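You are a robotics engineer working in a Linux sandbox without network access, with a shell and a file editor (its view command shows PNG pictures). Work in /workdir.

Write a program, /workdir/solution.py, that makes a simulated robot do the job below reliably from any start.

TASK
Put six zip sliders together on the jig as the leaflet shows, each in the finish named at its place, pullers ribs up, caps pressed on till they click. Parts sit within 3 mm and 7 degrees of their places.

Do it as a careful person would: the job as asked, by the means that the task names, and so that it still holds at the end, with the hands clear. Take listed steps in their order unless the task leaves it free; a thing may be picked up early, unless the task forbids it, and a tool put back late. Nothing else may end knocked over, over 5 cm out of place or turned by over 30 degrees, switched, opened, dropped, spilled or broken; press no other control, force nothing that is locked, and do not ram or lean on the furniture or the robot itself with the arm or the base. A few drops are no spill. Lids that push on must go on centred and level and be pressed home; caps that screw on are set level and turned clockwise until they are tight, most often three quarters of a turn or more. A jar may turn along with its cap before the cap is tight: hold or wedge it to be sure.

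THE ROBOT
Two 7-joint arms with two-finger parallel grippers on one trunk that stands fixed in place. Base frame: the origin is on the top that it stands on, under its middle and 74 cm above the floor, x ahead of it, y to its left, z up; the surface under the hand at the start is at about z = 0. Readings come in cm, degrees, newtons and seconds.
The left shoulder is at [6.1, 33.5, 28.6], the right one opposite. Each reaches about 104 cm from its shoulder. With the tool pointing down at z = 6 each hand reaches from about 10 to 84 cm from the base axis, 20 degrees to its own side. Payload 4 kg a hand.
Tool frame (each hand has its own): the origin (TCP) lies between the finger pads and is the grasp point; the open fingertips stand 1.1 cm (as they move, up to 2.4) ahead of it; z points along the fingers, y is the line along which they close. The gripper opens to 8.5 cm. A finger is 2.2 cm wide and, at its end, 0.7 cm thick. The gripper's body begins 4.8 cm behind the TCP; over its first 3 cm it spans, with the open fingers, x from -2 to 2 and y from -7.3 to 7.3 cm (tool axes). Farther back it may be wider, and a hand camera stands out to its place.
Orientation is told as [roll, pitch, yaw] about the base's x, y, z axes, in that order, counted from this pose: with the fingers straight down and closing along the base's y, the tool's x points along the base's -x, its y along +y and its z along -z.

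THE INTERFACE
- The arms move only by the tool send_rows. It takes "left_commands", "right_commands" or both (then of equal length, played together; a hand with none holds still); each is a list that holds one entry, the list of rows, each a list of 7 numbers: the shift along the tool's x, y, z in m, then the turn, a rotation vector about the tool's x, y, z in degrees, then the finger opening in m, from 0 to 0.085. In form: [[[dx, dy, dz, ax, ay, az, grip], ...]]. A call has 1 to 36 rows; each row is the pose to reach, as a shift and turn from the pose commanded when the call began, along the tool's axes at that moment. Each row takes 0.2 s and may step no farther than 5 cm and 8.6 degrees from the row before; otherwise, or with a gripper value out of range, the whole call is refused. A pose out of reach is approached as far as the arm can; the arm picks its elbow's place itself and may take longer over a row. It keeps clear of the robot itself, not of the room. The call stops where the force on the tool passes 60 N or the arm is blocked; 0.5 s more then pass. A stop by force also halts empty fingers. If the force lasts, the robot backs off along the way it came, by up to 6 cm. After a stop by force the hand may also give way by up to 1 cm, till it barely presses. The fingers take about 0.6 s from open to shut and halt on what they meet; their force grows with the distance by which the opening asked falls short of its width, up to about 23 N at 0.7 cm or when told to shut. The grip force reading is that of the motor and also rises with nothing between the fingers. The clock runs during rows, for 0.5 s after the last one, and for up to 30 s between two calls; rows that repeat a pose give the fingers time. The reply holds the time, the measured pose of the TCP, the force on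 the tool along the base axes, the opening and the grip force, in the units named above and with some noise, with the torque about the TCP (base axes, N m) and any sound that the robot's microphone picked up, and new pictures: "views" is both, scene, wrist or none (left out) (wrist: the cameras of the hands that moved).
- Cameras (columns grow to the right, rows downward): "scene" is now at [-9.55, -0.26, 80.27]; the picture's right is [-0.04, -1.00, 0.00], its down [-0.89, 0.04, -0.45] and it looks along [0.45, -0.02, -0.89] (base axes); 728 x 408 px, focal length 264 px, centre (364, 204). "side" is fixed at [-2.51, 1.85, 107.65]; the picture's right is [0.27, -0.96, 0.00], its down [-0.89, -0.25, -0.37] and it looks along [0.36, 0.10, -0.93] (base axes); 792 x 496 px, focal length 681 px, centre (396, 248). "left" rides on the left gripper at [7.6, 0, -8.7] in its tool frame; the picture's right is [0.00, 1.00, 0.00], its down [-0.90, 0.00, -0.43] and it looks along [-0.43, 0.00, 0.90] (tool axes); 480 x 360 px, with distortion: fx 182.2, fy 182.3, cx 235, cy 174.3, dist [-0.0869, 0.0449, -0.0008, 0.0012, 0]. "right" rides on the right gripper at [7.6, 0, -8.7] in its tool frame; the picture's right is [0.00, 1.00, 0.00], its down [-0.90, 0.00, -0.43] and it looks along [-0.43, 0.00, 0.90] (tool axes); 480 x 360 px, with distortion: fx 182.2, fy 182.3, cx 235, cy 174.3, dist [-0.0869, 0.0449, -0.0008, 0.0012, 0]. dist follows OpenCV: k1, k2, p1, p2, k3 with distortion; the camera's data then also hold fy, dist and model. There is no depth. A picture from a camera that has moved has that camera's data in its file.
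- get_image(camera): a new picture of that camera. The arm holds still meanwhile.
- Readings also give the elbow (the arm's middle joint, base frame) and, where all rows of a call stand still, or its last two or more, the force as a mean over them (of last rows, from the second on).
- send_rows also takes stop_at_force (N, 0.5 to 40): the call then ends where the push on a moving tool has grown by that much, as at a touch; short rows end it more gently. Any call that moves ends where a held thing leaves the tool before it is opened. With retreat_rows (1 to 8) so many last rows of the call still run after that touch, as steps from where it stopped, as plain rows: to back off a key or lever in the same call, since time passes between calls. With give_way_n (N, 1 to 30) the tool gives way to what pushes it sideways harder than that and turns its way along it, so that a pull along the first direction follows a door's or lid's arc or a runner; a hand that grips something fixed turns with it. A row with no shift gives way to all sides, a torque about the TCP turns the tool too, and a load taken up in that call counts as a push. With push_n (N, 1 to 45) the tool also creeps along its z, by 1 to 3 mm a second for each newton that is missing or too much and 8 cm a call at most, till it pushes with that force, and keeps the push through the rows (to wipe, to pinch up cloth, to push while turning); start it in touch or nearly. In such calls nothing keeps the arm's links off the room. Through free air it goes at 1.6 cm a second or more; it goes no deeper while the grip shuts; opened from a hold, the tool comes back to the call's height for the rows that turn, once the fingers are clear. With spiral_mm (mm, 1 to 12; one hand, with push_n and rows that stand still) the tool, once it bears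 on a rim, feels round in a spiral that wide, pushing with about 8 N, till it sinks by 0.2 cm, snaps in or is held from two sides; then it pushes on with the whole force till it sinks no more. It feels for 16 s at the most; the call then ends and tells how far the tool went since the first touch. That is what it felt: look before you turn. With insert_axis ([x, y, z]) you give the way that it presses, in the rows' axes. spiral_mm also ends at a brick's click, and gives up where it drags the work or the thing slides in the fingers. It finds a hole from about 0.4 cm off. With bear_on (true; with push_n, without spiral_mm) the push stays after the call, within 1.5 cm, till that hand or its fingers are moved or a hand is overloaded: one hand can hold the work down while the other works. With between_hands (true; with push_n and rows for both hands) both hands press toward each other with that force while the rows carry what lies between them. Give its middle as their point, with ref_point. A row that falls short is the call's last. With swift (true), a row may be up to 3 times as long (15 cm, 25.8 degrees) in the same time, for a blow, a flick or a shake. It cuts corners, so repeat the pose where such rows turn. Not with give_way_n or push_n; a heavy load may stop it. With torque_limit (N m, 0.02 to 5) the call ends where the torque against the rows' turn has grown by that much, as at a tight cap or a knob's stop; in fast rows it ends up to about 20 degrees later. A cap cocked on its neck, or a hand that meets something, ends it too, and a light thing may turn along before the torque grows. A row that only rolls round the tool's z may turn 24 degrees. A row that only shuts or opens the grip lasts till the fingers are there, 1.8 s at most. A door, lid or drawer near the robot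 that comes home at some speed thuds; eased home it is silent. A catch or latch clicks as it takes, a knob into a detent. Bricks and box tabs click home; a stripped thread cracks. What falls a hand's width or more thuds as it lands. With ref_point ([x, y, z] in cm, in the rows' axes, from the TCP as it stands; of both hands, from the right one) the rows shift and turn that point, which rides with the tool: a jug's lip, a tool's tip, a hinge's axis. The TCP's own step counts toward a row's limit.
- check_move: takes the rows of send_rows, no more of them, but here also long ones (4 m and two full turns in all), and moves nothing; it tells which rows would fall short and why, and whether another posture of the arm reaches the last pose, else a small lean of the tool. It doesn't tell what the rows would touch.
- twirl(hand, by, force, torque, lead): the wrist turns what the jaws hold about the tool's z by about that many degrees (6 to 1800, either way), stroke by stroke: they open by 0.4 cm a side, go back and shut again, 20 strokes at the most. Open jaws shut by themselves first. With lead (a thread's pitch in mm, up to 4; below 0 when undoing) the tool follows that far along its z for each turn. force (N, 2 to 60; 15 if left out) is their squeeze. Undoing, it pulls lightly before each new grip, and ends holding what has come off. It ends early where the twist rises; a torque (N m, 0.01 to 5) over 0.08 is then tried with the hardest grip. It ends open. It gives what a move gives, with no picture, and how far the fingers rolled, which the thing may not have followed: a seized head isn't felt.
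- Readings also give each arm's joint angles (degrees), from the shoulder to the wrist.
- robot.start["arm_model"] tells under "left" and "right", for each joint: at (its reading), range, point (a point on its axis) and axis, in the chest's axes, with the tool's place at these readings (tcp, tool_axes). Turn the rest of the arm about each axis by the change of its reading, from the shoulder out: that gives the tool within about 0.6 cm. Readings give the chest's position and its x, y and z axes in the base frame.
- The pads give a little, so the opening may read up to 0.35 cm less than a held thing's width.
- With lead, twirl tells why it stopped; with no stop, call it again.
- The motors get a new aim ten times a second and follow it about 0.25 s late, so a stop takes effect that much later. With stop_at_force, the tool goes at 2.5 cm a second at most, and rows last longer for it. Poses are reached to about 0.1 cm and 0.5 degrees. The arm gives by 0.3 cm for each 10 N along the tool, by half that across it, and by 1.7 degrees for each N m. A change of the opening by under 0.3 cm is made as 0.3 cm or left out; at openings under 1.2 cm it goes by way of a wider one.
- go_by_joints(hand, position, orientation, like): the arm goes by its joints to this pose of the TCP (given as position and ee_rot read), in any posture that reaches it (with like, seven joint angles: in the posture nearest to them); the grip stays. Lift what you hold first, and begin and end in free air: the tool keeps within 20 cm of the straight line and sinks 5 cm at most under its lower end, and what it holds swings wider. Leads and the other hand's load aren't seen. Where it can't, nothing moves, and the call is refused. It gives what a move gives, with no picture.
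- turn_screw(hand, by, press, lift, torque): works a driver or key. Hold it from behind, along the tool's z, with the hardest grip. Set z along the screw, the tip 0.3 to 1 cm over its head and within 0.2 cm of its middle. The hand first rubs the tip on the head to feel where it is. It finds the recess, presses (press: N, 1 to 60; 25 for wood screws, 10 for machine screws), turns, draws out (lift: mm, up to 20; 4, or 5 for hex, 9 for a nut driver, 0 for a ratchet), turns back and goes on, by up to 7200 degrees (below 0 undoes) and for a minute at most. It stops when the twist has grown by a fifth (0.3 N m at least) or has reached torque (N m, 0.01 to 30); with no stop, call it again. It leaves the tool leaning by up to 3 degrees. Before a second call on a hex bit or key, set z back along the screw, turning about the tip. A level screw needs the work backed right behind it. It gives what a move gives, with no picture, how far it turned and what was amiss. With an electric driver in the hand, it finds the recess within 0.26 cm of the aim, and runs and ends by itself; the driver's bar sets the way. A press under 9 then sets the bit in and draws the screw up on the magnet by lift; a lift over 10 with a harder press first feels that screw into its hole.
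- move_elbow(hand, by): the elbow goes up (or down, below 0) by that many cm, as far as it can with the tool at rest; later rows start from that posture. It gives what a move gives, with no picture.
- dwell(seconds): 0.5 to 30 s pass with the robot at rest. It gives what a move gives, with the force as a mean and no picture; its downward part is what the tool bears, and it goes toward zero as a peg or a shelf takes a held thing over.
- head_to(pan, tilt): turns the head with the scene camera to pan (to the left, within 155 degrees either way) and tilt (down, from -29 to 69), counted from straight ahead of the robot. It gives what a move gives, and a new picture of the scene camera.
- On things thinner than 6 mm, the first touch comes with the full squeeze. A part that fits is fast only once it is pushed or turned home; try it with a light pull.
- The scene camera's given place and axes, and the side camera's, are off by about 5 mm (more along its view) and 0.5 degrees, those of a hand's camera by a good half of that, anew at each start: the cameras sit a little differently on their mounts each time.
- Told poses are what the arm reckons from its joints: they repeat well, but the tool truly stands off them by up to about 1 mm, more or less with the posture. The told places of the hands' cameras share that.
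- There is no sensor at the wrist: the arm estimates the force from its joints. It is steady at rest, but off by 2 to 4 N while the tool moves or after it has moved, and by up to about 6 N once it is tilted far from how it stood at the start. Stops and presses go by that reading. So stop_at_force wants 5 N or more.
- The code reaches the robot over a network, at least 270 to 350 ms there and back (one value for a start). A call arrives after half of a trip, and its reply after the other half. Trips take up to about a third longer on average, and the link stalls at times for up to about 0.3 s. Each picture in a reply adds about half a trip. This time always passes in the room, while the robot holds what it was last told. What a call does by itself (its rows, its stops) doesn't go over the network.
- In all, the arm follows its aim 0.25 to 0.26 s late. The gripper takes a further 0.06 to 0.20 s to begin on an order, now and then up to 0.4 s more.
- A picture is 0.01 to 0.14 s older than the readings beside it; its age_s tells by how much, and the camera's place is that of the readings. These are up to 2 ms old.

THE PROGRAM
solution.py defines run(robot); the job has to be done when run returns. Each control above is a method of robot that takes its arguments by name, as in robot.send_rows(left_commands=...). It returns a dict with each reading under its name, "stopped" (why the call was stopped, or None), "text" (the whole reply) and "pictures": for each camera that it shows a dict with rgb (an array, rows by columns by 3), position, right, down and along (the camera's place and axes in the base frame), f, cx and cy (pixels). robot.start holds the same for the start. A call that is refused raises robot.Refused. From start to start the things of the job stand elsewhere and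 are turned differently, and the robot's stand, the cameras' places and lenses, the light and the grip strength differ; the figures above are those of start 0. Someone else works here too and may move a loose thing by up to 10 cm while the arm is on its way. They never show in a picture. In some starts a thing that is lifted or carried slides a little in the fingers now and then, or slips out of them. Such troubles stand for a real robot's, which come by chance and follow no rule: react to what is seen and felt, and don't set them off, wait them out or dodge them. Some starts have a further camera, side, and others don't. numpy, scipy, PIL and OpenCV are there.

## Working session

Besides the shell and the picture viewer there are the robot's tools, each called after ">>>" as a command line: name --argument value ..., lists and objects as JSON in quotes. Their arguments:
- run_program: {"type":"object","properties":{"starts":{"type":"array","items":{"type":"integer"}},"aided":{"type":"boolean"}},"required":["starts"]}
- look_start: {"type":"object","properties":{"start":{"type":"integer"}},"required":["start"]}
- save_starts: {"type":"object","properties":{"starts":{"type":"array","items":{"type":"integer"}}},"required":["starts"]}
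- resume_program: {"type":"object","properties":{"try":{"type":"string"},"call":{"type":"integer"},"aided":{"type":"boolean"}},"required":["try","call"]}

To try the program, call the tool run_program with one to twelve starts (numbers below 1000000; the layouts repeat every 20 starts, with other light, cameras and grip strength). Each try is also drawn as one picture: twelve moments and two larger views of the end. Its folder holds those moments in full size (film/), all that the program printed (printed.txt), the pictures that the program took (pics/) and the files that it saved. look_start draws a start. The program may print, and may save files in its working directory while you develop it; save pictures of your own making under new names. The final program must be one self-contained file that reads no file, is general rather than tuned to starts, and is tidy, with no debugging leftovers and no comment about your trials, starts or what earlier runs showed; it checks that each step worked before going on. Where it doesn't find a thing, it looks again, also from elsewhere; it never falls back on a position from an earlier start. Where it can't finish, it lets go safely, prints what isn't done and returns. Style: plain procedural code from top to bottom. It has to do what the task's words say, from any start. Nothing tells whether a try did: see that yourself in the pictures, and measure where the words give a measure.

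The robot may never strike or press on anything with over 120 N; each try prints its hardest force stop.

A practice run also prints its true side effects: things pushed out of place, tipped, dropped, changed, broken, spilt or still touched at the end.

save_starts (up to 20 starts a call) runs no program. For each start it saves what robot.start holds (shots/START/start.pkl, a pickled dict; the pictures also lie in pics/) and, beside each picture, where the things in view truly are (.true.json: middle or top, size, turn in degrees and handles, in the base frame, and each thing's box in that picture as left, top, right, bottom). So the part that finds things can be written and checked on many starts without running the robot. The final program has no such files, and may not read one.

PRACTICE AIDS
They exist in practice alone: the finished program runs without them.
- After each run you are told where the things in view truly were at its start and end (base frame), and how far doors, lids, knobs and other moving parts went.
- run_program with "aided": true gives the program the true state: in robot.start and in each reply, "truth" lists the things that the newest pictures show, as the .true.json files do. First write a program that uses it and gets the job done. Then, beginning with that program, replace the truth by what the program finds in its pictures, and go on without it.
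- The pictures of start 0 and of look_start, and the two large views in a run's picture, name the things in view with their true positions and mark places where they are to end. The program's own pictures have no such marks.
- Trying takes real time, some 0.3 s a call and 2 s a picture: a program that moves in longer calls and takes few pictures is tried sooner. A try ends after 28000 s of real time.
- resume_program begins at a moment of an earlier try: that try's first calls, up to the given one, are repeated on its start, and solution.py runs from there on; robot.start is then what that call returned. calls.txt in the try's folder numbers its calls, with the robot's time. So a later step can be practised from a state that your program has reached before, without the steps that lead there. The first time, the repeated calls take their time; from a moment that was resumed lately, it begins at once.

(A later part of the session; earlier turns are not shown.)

```bash
cd /workdir && sed -n 420,900p solution.py
```

```text
def middle_of(part):
    return apply(part.pose, SHAPES[part.kind].middle)


def heap(job, ground, blocks):
    """A height map with these blocks added."""
    height = ground.copy()
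    for block in sorted(blocks, key=lambda block: block[:, 2].max()):
        cv2.fillConvexPoly(height, cv2.convexHull(np.column_stack(cells_of(job, block)[::-1]).astype(np.int32)), block[:, 2].max())
    return np.maximum(height, ground)


def blocks_of(parts):
    return [apply(part.pose, block) for part in parts for block in SHAPES[part.kind].blocks]


def height_map(job, parts):
    """The ground with the holders and these parts on it."""
    return heap(job, job.ground, [apply(job.jig, block) for block in JIG.blocks[1:]] + blocks_of(parts))


def supports(job, loose=()):
    """A height map of all that a part can rest on, these loose parts included."""
    return cv2.erode(height_map(job, [*loose, *(part for part in job.parts if part.seated)]), np.ones((3, 3)))


def note_supports(job):
    """Notes the heights of the ground (the table, the board, the rack and the plate), bare and with all that is fixed on it."""
    slabs = [(job.board, BOARD, BOARD_TOP), (job.jig, PLATE, PLATE_TOP)] + [(job.board, rail, RAIL_TOP) for rail in RAILS]
    blocks = [apply(pose, box_corners(np.add(sides[:2], (0.05, -0.05)), np.add(sides[2:], (0.05, -0.05)), [top - PLATE_TOP]))
              for pose, sides, top in slabs]
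    job.ground = heap(job, np.zeros((700, 1400)), blocks)
    job.rest = supports(job)


def note_jig(job, pose):
    """Notes that the jig has slid to a new pose, with all that is on its holders."""
    change, job.jig = pose @ np.linalg.inv(job.jig), pose
    for place in job.places:
        place.holder, place.hand = change @ place.holder, None
        for part in place.parts.values():
            part.pose = change @ part.pose
    note_supports(job)


def cover(job, place, but=None):
    """A test of which lines of sight near a place run into the ground, the jig or another known part."""
    others = [(SHAPES[part.kind], part.pose) for part in job.parts if part is not but and apart(middle_of(part), place) < 6]

    def hides(rays):
        hidden = rays[..., 2] < job.ground[cells_of(job, rays)] - 0.2
        for shape, pose in others + [(JIG, job.jig)]:
            hidden[:, 2:] |= inside(shape, undo(pose, rays[:, 2:]))
        return hidden.any(1)
    return hides


def corner_strength(view, points, seen):
    """How strong the picture's edges are in their weakest direction, around these points of a level grid."""
    colour = np.log(cv2.GaussianBlur(sample(view.rgb, project(view, points)), (0, 0), 0.6) + np.float32(20))
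    du, dv = gradients(colour - 0.5 * colour.mean(2, keepdims=True))
    damping = seen[..., None] / np.sqrt(np.sqrt((du ** 2 + dv ** 2).sum(2, keepdims=True)) + 0.03)
    uu, vv, uv = (cv2.GaussianBlur((a * b * damping ** 2).sum(2), (0, 0), 3.0) for a, b in ((du, du), (dv, dv), (du, dv)))
    return (uu + vv) / 2 - np.hypot((uu - vv) / 2, uv)


def find_spots(job, views):
    """Places where a loose part may lie, each with its strength, the strongest first."""
    points = apply(job.board, grid(np.arange(-24, 26, 0.2), np.arange(-52, 52, 0.2), 1.3 - PLATE_TOP))
    on_jig = [box_corners((-2.5, 3.8), (y - 1.3, y + 1.3), (0, 1.6)) for y in HOLDER_YS] + [box_corners((PLATE[0], -7.4), PLATE[2:], [0])]
    on_jig += [box_corners((PLATE[1] - 0.3, PLATE[1]), (side * 16.7, side * PLATE[3]), (-1, 0)) for side in (-1, 1)]
    leaflet = [box_corners((18.6, 45), (-23, 23), (-PLATE_TOP, -PLATE_TOP + 0.1)),
               np.vstack([box_corners([18.6], (-22, 22), [-PLATE_TOP]), box_corners([32], (-22, 22), (-PLATE_TOP, 23))])]
    known = [apply(job.jig, block) for block in on_jig] + [apply(job.leaflet, block) for block in leaflet]
    known += [apply(part.pose, SHAPES[part.kind].points) for part in job.parts if part.kind != "puller" and not part.seated]
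    total, weight = np.zeros((2, *points.shape[:2]))
    for view in views:
        mask, sight = view.free.copy(), view.pose[:3, 3] - points
        for block in known:
            if (undo(view.pose, block)[:, 2] > 0.5).any():
                paint(view, mask, block, 0)
        seen = cv2.erode(sample(mask, project(view, points)), np.ones((5, 5))) > 0.9
        share = (sight[..., 2] / np.linalg.norm(sight, axis=-1)) ** 4
        total = total + share * corner_strength(view, points, seen)
        weight = weight + share * cv2.GaussianBlur(seen.astype(float), (0, 0), 3.0)
    strength = total / np.maximum(weight, 0.3)
    strength = cv2.GaussianBlur(strength - ndimage.percentile_filter(strength, 30, (71, 1)), (0, 0), 3.5)
    peaks = (strength == ndimage.maximum_filter(strength, 7)) & (strength > 0.003) & (points[..., 0] > 9)
    for shoulder in job.shoulder.values():
        peaks &= apart(np.moveaxis(points, -1, 0), shoulder) > 6.5
    return sorted(zip(strength[peaks], points[peaks]), key=lambda spot: -spot[0])


def edge_maps(view):
    """For twelve directions, how good an edge (0 to 1) lies at or beside each pixel."""
    maps = []
    uu, vv, uv = ((a * b).sum(2) for a, b in ((view.du, view.du), (view.dv, view.dv), (view.du, view.dv)))
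    for way in np.radians(np.arange(0, 180, 15)).tolist():
        across = np.maximum((uu + vv) / 2 + (uu - vv) / 2 * math.cos(2 * way) + uv * math.sin(2 * way), 0)
        strength = np.maximum(np.sqrt(across) - 1.2 * np.sqrt(np.maximum(uu + vv - across, 0)), 0)
        maps.append(cv2.GaussianBlur(strength / (strength + 2.6 * float(view.grain)), (0, 0), 0.8))
    return np.pad(np.where(view.free > 0, maps, 0.25) - 0.25, ((0, 0), (PAD, PAD), (PAD, PAD))).astype(np.float32)


def search(job, kind, place, views, rest, lies, leaning=False):
    """Lays a part on its supports around a place, in each lie and at each yaw; gives the poses that suit best first."""
    shape = SHAPES[kind]
    steps = np.arange(-1, 1.001, 0.16 / SEARCH_RADIUS[kind]) * SEARCH_RADIUS[kind]
    spots = (grid(steps, steps, 0.0) + (place[0], place[1], 0)).reshape(-1, 3)
    rows, columns = cells_of(job, spots)
    for view in views:
        if not hasattr(view, "edges"):
            view.edges = edge_maps(view)
    found = []
    for lie, yaw in product(lies, np.arange(0, 180 if kind == "cap" else 360, 6 if kind == "puller" else 10)):
        axes = turn(z=yaw) @ lie
        arms = (shape.points - shape.middle) @ axes.T
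        under = arms[(shape.points[:, 2] < 0.01) | (arms[:, 2] < arms[:, 2].min() + 0.1)][::2]
        reach = np.round(10 * under @ job.board[:3, :3]).astype(int)
        ground = rest.take((rows * 1400 + columns)[:, None] + reach[:, 0] * 1400 + reach[:, 1], mode="clip")
        spots[:, 2] = (ground - under[:, 2]).max(1)
        touches = ground - under[:, 2] > spots[:, 2:] - 0.25
        steady = (touches.astype(np.float32) @ (under[:, :2] @ COMPASS.T > -0.3).astype(np.float32)).all(1)
        if leaning:
            steady &= np.where(touches, ground, 0).max(1) > np.where(touches, ground, 9).min(1) + 0.2
        if not steady.any():
            continue
        centres = spots[steady]
        centre, score = centres[np.argmin(np.linalg.norm(centres[:, :2] - place[:2], axis=1))], 0.0
        for view in views:
            sight = in_sight(shape, frame(centre - axes @ shape.middle, axes), view, nothing, anywhere=True)
            _, height, width = view.edges.shape
            origins = np.round(np.clip(project(view, centres), -20, (width - 2 * PAD + 20, height - 2 * PAD + 20)) + PAD)
            offsets = np.round(project(view, centre + arms[sight.seen]) - project(view, centre))
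            ways = np.round(heading(sight.normals.T) / 15) % 12
            index = (origins @ (1, width)).astype(int)[:, None] + (offsets @ (1, width) + ways * width * height).astype(int)
            score = score + view.edges.take(index, mode="clip") @ (sight.weights * np.where(sight.outline, 1.0, 0.6))
        found.append((score.max(), frame(centres[score.argmax()] - axes @ shape.middle, axes)))
    return [pose for _, pose in sorted(found, key=lambda pair: -pair[0])]


def near_a_step(job, kind, pose, rest):
    shape = SHAPES[kind]
    return np.ptp(rest[cells_of(job, apply(pose, shape.middle + 1.3 * (shape.points - shape.middle)))]) > 0.2


def borne(job, kind, pose, rest):
    """Whether its supports touch a part all round its middle."""
    points = apply(pose, SHAPES[kind].points)
    gaps = points[:, 2] - rest[cells_of(job, points)]
    arms = points[gaps < 0.22] - apply(pose, SHAPES[kind].middle)
    return (arms[:, :2] @ COMPASS.T > -0.35).any(0).all()


def hollow_shows(pose, views):
    """How plainly (0 to 0.5) the pictures show the hollow or the notch that a cap in this pose turns upward."""
    def shades(view, points):
        return np.log(sample(view.rgb, project(view, apply(pose, points))) + 10.0)

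    if pose[2, 2] < -0.57:
        hollow = box_corners((-0.66, -0.58, -0.5, 0.5, 0.58, 0.66), (-0.08, 0, 0.08), [0.1])
        rim = np.vstack([box_corners((-0.85, -0.65, -0.45, 0.45, 0.65, 0.85), (-0.33, 0.33), [0]),
                         box_corners((-0.92, 0.92), (-0.2, 0.2), [0])])
        signs = [np.median(shades(view, rim).mean(1)) - np.median(shades(view, hollow).mean(1)) for view in views]
    else:
        side = [0.41 * np.sign(pose[2, 1])]
        notch = box_corners((-0.16, 0, 0.16), side, (0.1, 0.19, 0.28))
        wall = np.vstack([box_corners((-0.75, -0.55, 0.55, 0.75), side, (0.15, 0.3, 0.45)), box_corners((-0.3, 0, 0.3), side, [0.6])])
        signs = []
        for view in views:
            colour = np.median(shades(view, wall), axis=0)
            signs.append(np.abs(shades(view, notch) - colour).mean() - np.abs(shades(view, wall) - colour).mean())
    return np.clip(np.mean(signs), 0, 0.5)


def ribs_show(pose, views):
    """How plainly the pictures show ribs, two to the cm, on the upper face of a puller: from 1 on they are there."""
    points = grid(np.arange(-1.4, 2.1, 0.04), np.arange(-0.5, 0.51, 0.1), 0.28)
    waves = np.exp(2j * np.pi * points[..., :2] @ np.transpose([(2, 0), *product((1.5, 2, 2.5, 3, 3.5), (-2.73, -1.82, 1.82, 2.73))]))
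    signs = []
    for view in views:
        pixels = project(view, apply(pose, points))
        if sample(view.free, pixels).min() > 0.9:
            shade = np.log(sample(view.rgb.mean(2, dtype=np.float32), pixels) + 10)
            shade = (shade - ndimage.gaussian_filter1d(shade, 6, axis=0)) * np.sqrt(np.hanning(len(shade)))[:, None]
            ribs, *grain = np.abs((shade[..., None] * waves).mean((0, 1)))
            signs.append(ribs / (np.median(grain) + 0.00035) / 2.15)
    return np.mean(signs) if signs else np.nan


def settle(job, kind, pose, views, rest, but):
    """Fits a part that lies about so: in the nearest steady lie, or leaning where there is something to lean on."""
    shape = SHAPES[kind]
    middle = apply(pose, shape.middle)
    hides = cover(job, middle, but)
    fits = []
    if near_a_step(job, kind, pose, rest):
        fits.append(fit(shape, pose, views, (0.5, 0.5, 0.3, 8, 8, 8), hides, floor=lambda points: rest[cells_of(job, points)]))
        fits[0].flat, pose = False, fits[0].pose
        fits[0].score -= (0.16 if borne(job, kind, pose, rest) else 0.3) * abs(fits[0].score)
        middle = apply(pose, shape.middle)
    lie = min(STEADY_LIES[kind], key=lambda lie: angle_between(lie[2], pose[2, :3]))
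    if not fits or angle_between(lie[2], pose[2, :3]) < 14:
        axes = turn(z=heading((pose[:3, :3] @ lie.T)[:, 0])) @ lie
        pose = frame(middle - axes @ shape.middle, axes)
        points = apply(pose, shape.middle + 0.85 * (shape.points - shape.middle))
        pose[2, 3] += rest[cells_of(job, points)].max() - apply(pose, shape.points)[:, 2].min()
        fits.append(fit(shape, pose, views, (0.5, 0.5, 0.02, 0.001, 0.001, 8), hides))
        fits[-1].flat = lie is STEADY_LIES[kind][0]
    found = max(fits, key=lambda found: found.score)
    tilt = angle_between(found.pose[:3, 2], (0, 0, 1))
    if tilt > 55:
        found.score *= (0.72 + 1.25 * hollow_shows(found.pose, views) if kind == "cap"
                        else 0.75 if kind == "puller" else 0.96 if tilt < 125 else 0.85)
    found.kind, found.score = kind, found.score / len(views)
    return found


def colour_of(found, views):
    """How yellow a part looks, and how bright beside the rest of the picture."""
    shape = SHAPES[found.kind]
    cells = shape.low + (np.argwhere(shape.filled[::3, ::3, ::3]) * 3 + 0.5) * CELL
    points = apply(found.pose, shape.middle + 0.75 * (cells - shape.middle))
    looks = []
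    for view in views:
        pixels = project(view, points)
        pixels = pixels[sample(view.free, pixels) > 0.9]
        if len(pixels) > 10:
            colours = np.log(sample(view.rgb, pixels) + 4.0)
            looks.append((np.median(colours[:, 0] - colours[:, 2]),
                          np.percentile(colours.mean(1), 30) - np.log(np.median(view.grey[view.free > 0]) + 4.0)))
    return np.mean(looks, axis=0) if looks else (0, 0)


def rated(job, found, views):
    """Notes a fit's finish, and how sure it is that a part is there: from 1 on there is little doubt."""
    yellow, bright = colour_of(found, views)
    found.finish = "gold" if yellow > 0.62 else "silver" if bright > -0.42 else "black"
    off_colour = np.clip(min(abs(yellow) - 0.18, 0.9 - yellow), 0, 0.5)
    edges = min(found.score / SURE_SCORE[found.kind] / (0.85 if found.finish == "black" else 1), (np.mean(found.shares) - 0.22) / 0.17)
    ends = undo(job.jig, apply(found.pose, SHAPES[found.kind].middle + [(-1, 0, 0), (1, 0, 0)]))
    on_lettering = found.kind == "cap" and found.finish != "gold" and (np.abs(ends[:, :2] - (LABEL_X, 0)) < (0.55, 17)).all()
    found.trust = edges * (1 - 1.5 * off_colour) * (0.55 if on_lettering else 1)
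    found.ribs = ribs_show(found.pose, views) if found.kind == "puller" else np.nan
    return found


def overlaps(job, found, but):
    """Whether a find takes up the room of a known part, or is that very part."""
    shape = SHAPES[found.kind]
    core = apply(found.pose, shape.middle + 0.7 * (shape.points - shape.middle))
    for part in job.parts:
        underneath = part.seated and (part.kind, found.kind) == ("body", "puller")
        if part is not but and not underneath and apart(middle_of(part), core[0]) < 7:
            other = SHAPES[part.kind]
            alike = (part.kind, part.finish) == (found.kind, found.finish) and np.abs(part.pose - found.pose).max() < 0.6
            if alike or (np.abs(undo(part.pose, core) - other.middle) < 0.42 * other.size).all(1).mean() > 0.25:
                return True
    return False


def seat_of(place, kind):
    """Where a part belongs: by the holder for a body, by the body for the others."""
    if kind == "body":
        return place.holder @ frame(SEAT[kind])
    body = place.parts["body"].pose
    x, y, _ = undo(place.holder, apply(body, np.subtract(SEAT["cap"], SEAT["body"])))
    if kind == "cap":
        return frame(apply(place.holder, (x, y, SEAT["cap"][2])), body[:3, :3])
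    return place.holder @ frame((x, y, 0), turn(z=heading((4.9, -y)))) @ frame(np.subtract(SEAT[kind], (SEAT["cap"][0], 0, 0)))


def fit_at_seat(job, place, kind, views, but):
    """The best fit for a part at or near its seat."""
    seat = seat_of(place, kind)
    hides = cover(job, seat[:3, 3], but)
    if kind == "body":
        starts, slack = [(x, 0, 0) for x in (0, -0.4, -0.8, -1.3, -1.8, -2.3)], (0.3, 0.2, 0.001, 0.001, 0.001, 3)
    else:
        starts, slack = [(0, 0, 0), (0, 0, 0.5), (0.35, 0, 0.4), (-0.35, 0, 0.4), (0, 0.4, 0.3), (0, -0.4, 0.3)], (0.3, 0.3, 0.2, 2, 3, 5)
    found = max((fit(SHAPES[kind], seat @ frame(start), views, slack, hides) for start in starts), key=lambda found: found.score)
    found.pose[2, 3] = max(found.pose[2, 3], seat[2, 3])
    found.kind, found.score, found.flat = kind, found.score / len(views), angle_between(found.pose[:3, 2], (0, 0, 1)) < 8
    return rated(job, found, views)


def identify(job, spot, views, kinds, but=None):
    """The part that best explains what the views show around a spot; None if none does."""
    def fits_for(kind, lies, count, leaning=False, rest=job.rest):
        poses = search(job, kind, spot, views, rest, lies, leaning)[:count]
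        return [rated(job, settle(job, kind, pose, views, rest, but), views) for pose in poses]

    def best_of(fits):
        fits = [found for found in fits if found.trust > 0.6 and not overlaps(job, found, but)]
        return max(fits, key=lambda found: (found.trust >= 1, found.score), default=None)

    if len(views) < 2:
        return None
    fits = [found for kind in kinds for found in fits_for(kind, STEADY_LIES[kind][:1], 4)]
    fits += [fit_at_seat(job, place, kind, views, but) for place in job.places for kind in kinds
             if len(place.parts) == KINDS.index(kind) and apart(seat_of(place, kind)[:3, 3], spot) < 2.5]
    others = [part for part in job.parts
              if part.kind == "puller" and not part.seated and part is not but and apart(middle_of(part), spot) < 4.5]
    if others and "puller" in kinds:
        fits += fits_for("puller", LEANING_LIES["puller"], 6, rest=supports(job, others))
    best = best_of(fits)
    if best and best.flat and np.mean(best.shares) > 0.58:
        kinds = [best.kind] if best.kind == "cap" or (best.kind == "body" and near_a_step(job, "body", best.pose, job.rest)) else []
    for kind in kinds:
        fits += [found for lie in STEADY_LIES[kind][1:] for found in fits_for(kind, [lie], 2)]
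        fits += fits_for(kind, LEANING_LIES[kind], 8, True)
    return best_of(fits)


# ---------------------------------------------------------------- moving the arms

CLEAR_HEIGHT = 5.2
PLAIN_POSTURE = [-19, 17, 0, 105, 0, 58, 0]
HAND_BALLS = np.array([(0, 0, z, 4.6) for z in (-9.5, -14, -19, -25, -31)] + [(7.6, 0, -9.5, 2.8), (6, 0, -13.5, 2.8)]
                      + [(x, side * y, z, radius) for side in (-1, 1)
                         for x, y, z, radius in ((0, 1.5, 0, 1.6), (0, 4.2, -2, 1.6), (0, 5.2, -5.5, 2.1), (4, 2, -17.5, 4))])


def hand_at(position, yaw, pitch=0.0):
    """A tool pose: fingers down, turned by yaw, with the camera's side raised by pitch."""
    return frame(position, turn(z=yaw) @ turn(y=pitch) @ DOWN)


def tool_pose(job, hand):
    axes = Rotation.from_euler("xyz", job.now[hand + "_ee_rot"], degrees=True).as_matrix() @ DOWN
    return frame(job.now[hand + "_position"], axes)


def yaw_and_lean(pose):
    axis = np.cross([0, 0, -1], pose[:3, 2])
    lean = unit(axis) * angle_between(pose[:3, 2], (0, 0, -1))
    return heading((turn(*-lean) @ pose[:3, :3] @ DOWN)[:, 0]), lean


def wrist_rolls(job, hand, poses):
    """How far the wrist is rolled from the middle of its range at each pose."""
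    x, z = poses[:, :3, 0], poses[:, :3, 2]
    out = poses[:, :3, 3] - 31 * z - job.shoulder[hand]
    return wrap(heading((x + z * x[:, 2:] / (1 - z[:, 2:])).T) - heading(out.T))


def room(job, hand, poses):
    """Least clearance at each pose: from the robot's columns, the leaflet, the wall, the ends of the arm's reach,
    and the postures with the upper arm upright, in which the shoulder's joints wind up."""
    centres, radii = apply_all(poses, HAND_BALLS[:, :3]), HAND_BALLS[:, 3]
    wrist = (poses[:, :3, 3] - 31 * poses[:, :3, 2] - job.shoulder[hand]).T
    reach, outward = np.linalg.norm(wrist, axis=0), np.sign(job.shoulder[hand][1]) * poses[:, 1, 3]
    upright = np.hypot(np.hypot(*wrist[:2]) - 6.5, wrist[2] - 41.6) - 31.4
    gaps = [reach - 25.0, 71.5 - reach, upright, 30 + outward, 57 - outward, (centres[..., 1] - radii - job.wall - 2).min(1)]
    for (x, y, _), radius in [(shoulder, 5.5) for shoulder in job.shoulder.values()] + [((0, 0, 0), 8.0)]:
        gaps.append((np.hypot(centres[..., 0] - x, centres[..., 1] - y) - radii - radius).min(1))
    if job.leaflet is not None:
        x, y, z = np.moveaxis(undo(job.leaflet, centres), -1, 0)
        gaps.append((np.maximum.reduce([0.858 * (19.1 - x) + 0.513 * (z + 1.2), np.abs(y) - 22, z - 26]) - radii).min(1))
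        gaps.append((26 - x).min(1))
    return np.min(gaps, axis=0)


def strain(job, hand, poses):
    """How awkward each pose is for an arm: about 0 if easy, over 100 if it can't be done."""
    rolls, gaps = np.abs(wrist_rolls(job, hand, poses)), room(job, hand, poses)
    leans = np.degrees(np.arccos(np.clip(-poses[:, 2, 2], -1, 1)))
    return (leans / 12 + (rolls / 100) ** 3 + np.maximum(2.5 - gaps, 0)
            + 100 * (gaps < 0.5) + 100 * (rolls > 140))


def path(job, hand, goals, step=4.5):
    """Poses, one for each row, through the goals; the hand turns the way that its wrist has room for."""
    at, joints = job.aim[hand], job.now[hand + "_joint angles"]
    felt = job.roll_sign[hand] * (joints[4] + joints[6])
    roll = felt + wrap(wrist_rolls(job, hand, at[None])[0] - felt)
    poses = []
    for goal in goals:
        (yaw, lean), (goal_yaw, goal_lean) = yaw_and_lean(at), yaw_and_lean(goal)
        by, goal_roll = wrap(goal_yaw - yaw), wrist_rolls(job, hand, goal[None])[0]
        if abs(by) > 30:
            by = goal_roll - roll + wrap(by - goal_roll + roll)
        roll += by + wrap(goal_roll - roll - by)
        shift = goal[:3, 3] - at[:3, 3]
        count = math.ceil(max(np.linalg.norm(shift) / step, (abs(by) + np.linalg.norm(goal_lean - lean)) / 7.5) - 1e-3)
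        for share in np.linspace(0, 1, max(count, 1) + 1)[1:]:
            axes = turn(*(lean + share * (goal_lean - lean))) @ turn(z=yaw + share * by) @ DOWN
            poses.append(frame(at[:3, 3] + share * shift, axes))
        at = goal
    return poses


def elbow_path(job, hand, poses):
    """Where the elbow goes as the arm follows these poses with the least turning of its joints."""
    arm, angles, elbows = job.arm[hand], np.array(job.now[hand + "_joint angles"]), []
    for goal in np.repeat(poses, 2, axis=0):
        link, joints = frame(job.chest), []
        for point, axis, by in zip(np.array(arm["point"]), np.array(arm["axis"]), angles - arm["at"]):
            joints.append((apply(link, point), link[:3, :3] @ axis))
            link = link @ frame(point, turn(*(axis * by))) @ frame(-point)
        tool, (points, axes) = link @ frame(arm["tcp"], np.transpose(arm["tool_axes"])), np.transpose(joints, (1, 0, 2))
        miss = [*(goal - tool)[:3, 3], *Rotation.from_matrix(goal[:3, :3] @ tool[:3, :3].T).as_rotvec()]
        angles = angles + np.degrees(np.linalg.pinv(np.hstack([np.cross(axes, tool[:3, 3] - points), axes]).T, 1e-3) @ miss)
        elbows.append(points[3])
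    return np.array(elbows[1::2])


def raise_elbow(job, hand):
    with suppress(job.robot.Refused):
        job.now = job.robot.move_elbow(hand=hand, by=25)


def rows_clear_of_wall(job, hand, poses):
    """How many of these poses the arm can follow before its elbow swings out near the wall on the right."""
    if hand == "left" or len(poses) < 4:
        return len(poses)
    near = elbow_path(job, hand, poses)[:, 1] < min(job.wall + 9, job.now["right_elbow"][1] - 1)
    return near.argmax() if near.any() else len(poses)


def move(job, hand, goals=(), opening=None, hold=0, step=4.5, touching=False, **options):
    """Takes a hand through the goals; gives False if it was stopped on the way.

    A hand that ends up touching nothing is then taken to be where it reads, which corrects its next move.
    """
    if opening is not None:
        job.opening[hand] = opening
    poses = path(job, hand, goals, step) or [job.aim[hand]]
    poses += poses[-1:] * hold
    while poses:
        count = rows_clear_of_wall(job, hand, poses[:22])
        if count < min(len(poses), 3):
            raise_elbow(job, hand)
            count = max(rows_clear_of_wall(job, hand, poses[:22]), 2)
        now, poses = poses[:count], poses[count:]
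        rows = [[*pose[:3, 3] / 100, *Rotation.from_matrix(pose[:3, :3]).as_rotvec(degrees=True), job.opening[hand] / 100]
                for pose in np.linalg.inv(job.aim[hand]) @ np.array(now)]
        extras = {name: value for name, value in options.items() if name != "views" or not poses}
        job.now = job.robot.send_rows(**{hand + "_commands": [np.array(rows).tolist()]}, **extras)
        job.clicked = "snap" in job.now["text"] or (job.clicked and "pop" not in job.now["text"])
        short = np.abs(tool_pose(job, hand) - now[-1])
        fell_short = "out of reach" in job.now["text"] and (short[:3, 3].max() > 0.4 or short[:3, :3].max() > 0.05)
        stopped = bool(job.now["stopped"]) or fell_short
        job.aim[hand] = now[-1] if (poses or touching) and not stopped else tool_pose(job, hand)
        if stopped:
            return False
    return True


def raised(job, hand, pose):
    """The pose, lifted if need be till the fingers and what they hold pass over everything on the table."""
    points = box_corners((-1.1, 1.1), (-2.5, 2.5), [2.4])
    if job.held is not None:
        points = np.vstack([points, apply(np.linalg.inv(job.held.grip), SHAPES[job.held.kind].points)])
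    return shifted(pose, z=max(0.0, CLEAR_HEIGHT - apply(pose, points)[:, 2].min()))


def route(job, hand, goal):
    """Goals that lead up, across and down to a pose, round the robot's columns and the leaflet."""
    first, last = raised(job, hand, job.aim[hand]), raised(job, hand, goal)
    side = np.sign(job.shoulder[hand][1])
    stops = [(x, side * y, z) for z in (8, 16) for x, y in ((36, 26), (34, 12), (30, 0), (40, 38), (28, 12))]
    ways = [[]] + [[frame(stop, end[:3, :3])] for stop in stops for end in (last, first)]
    ways += [[frame(stop, first[:3, :3]), frame(stop, last[:3, :3])] for stop in stops]
    need, gaps = min(0.8, *room(job, hand, np.array([first, last]))) - 0.05, []
    for way in ways:
        gaps.append(room(job, hand, np.array([first] + path(job, hand, [first, *way, last]))).min())
        if gaps[-1] > need:
            break
    return [first, *ways[np.argmax(gaps)], last, goal]


def wound_up(job, hand):
    joints = job.now[hand + "_joint angles"]
    return joints[1] < 0 or abs(joints[2]) > 55


def park(job, hand):
    """Takes a hand out of the other's way, and its arm to a plain posture."""
```

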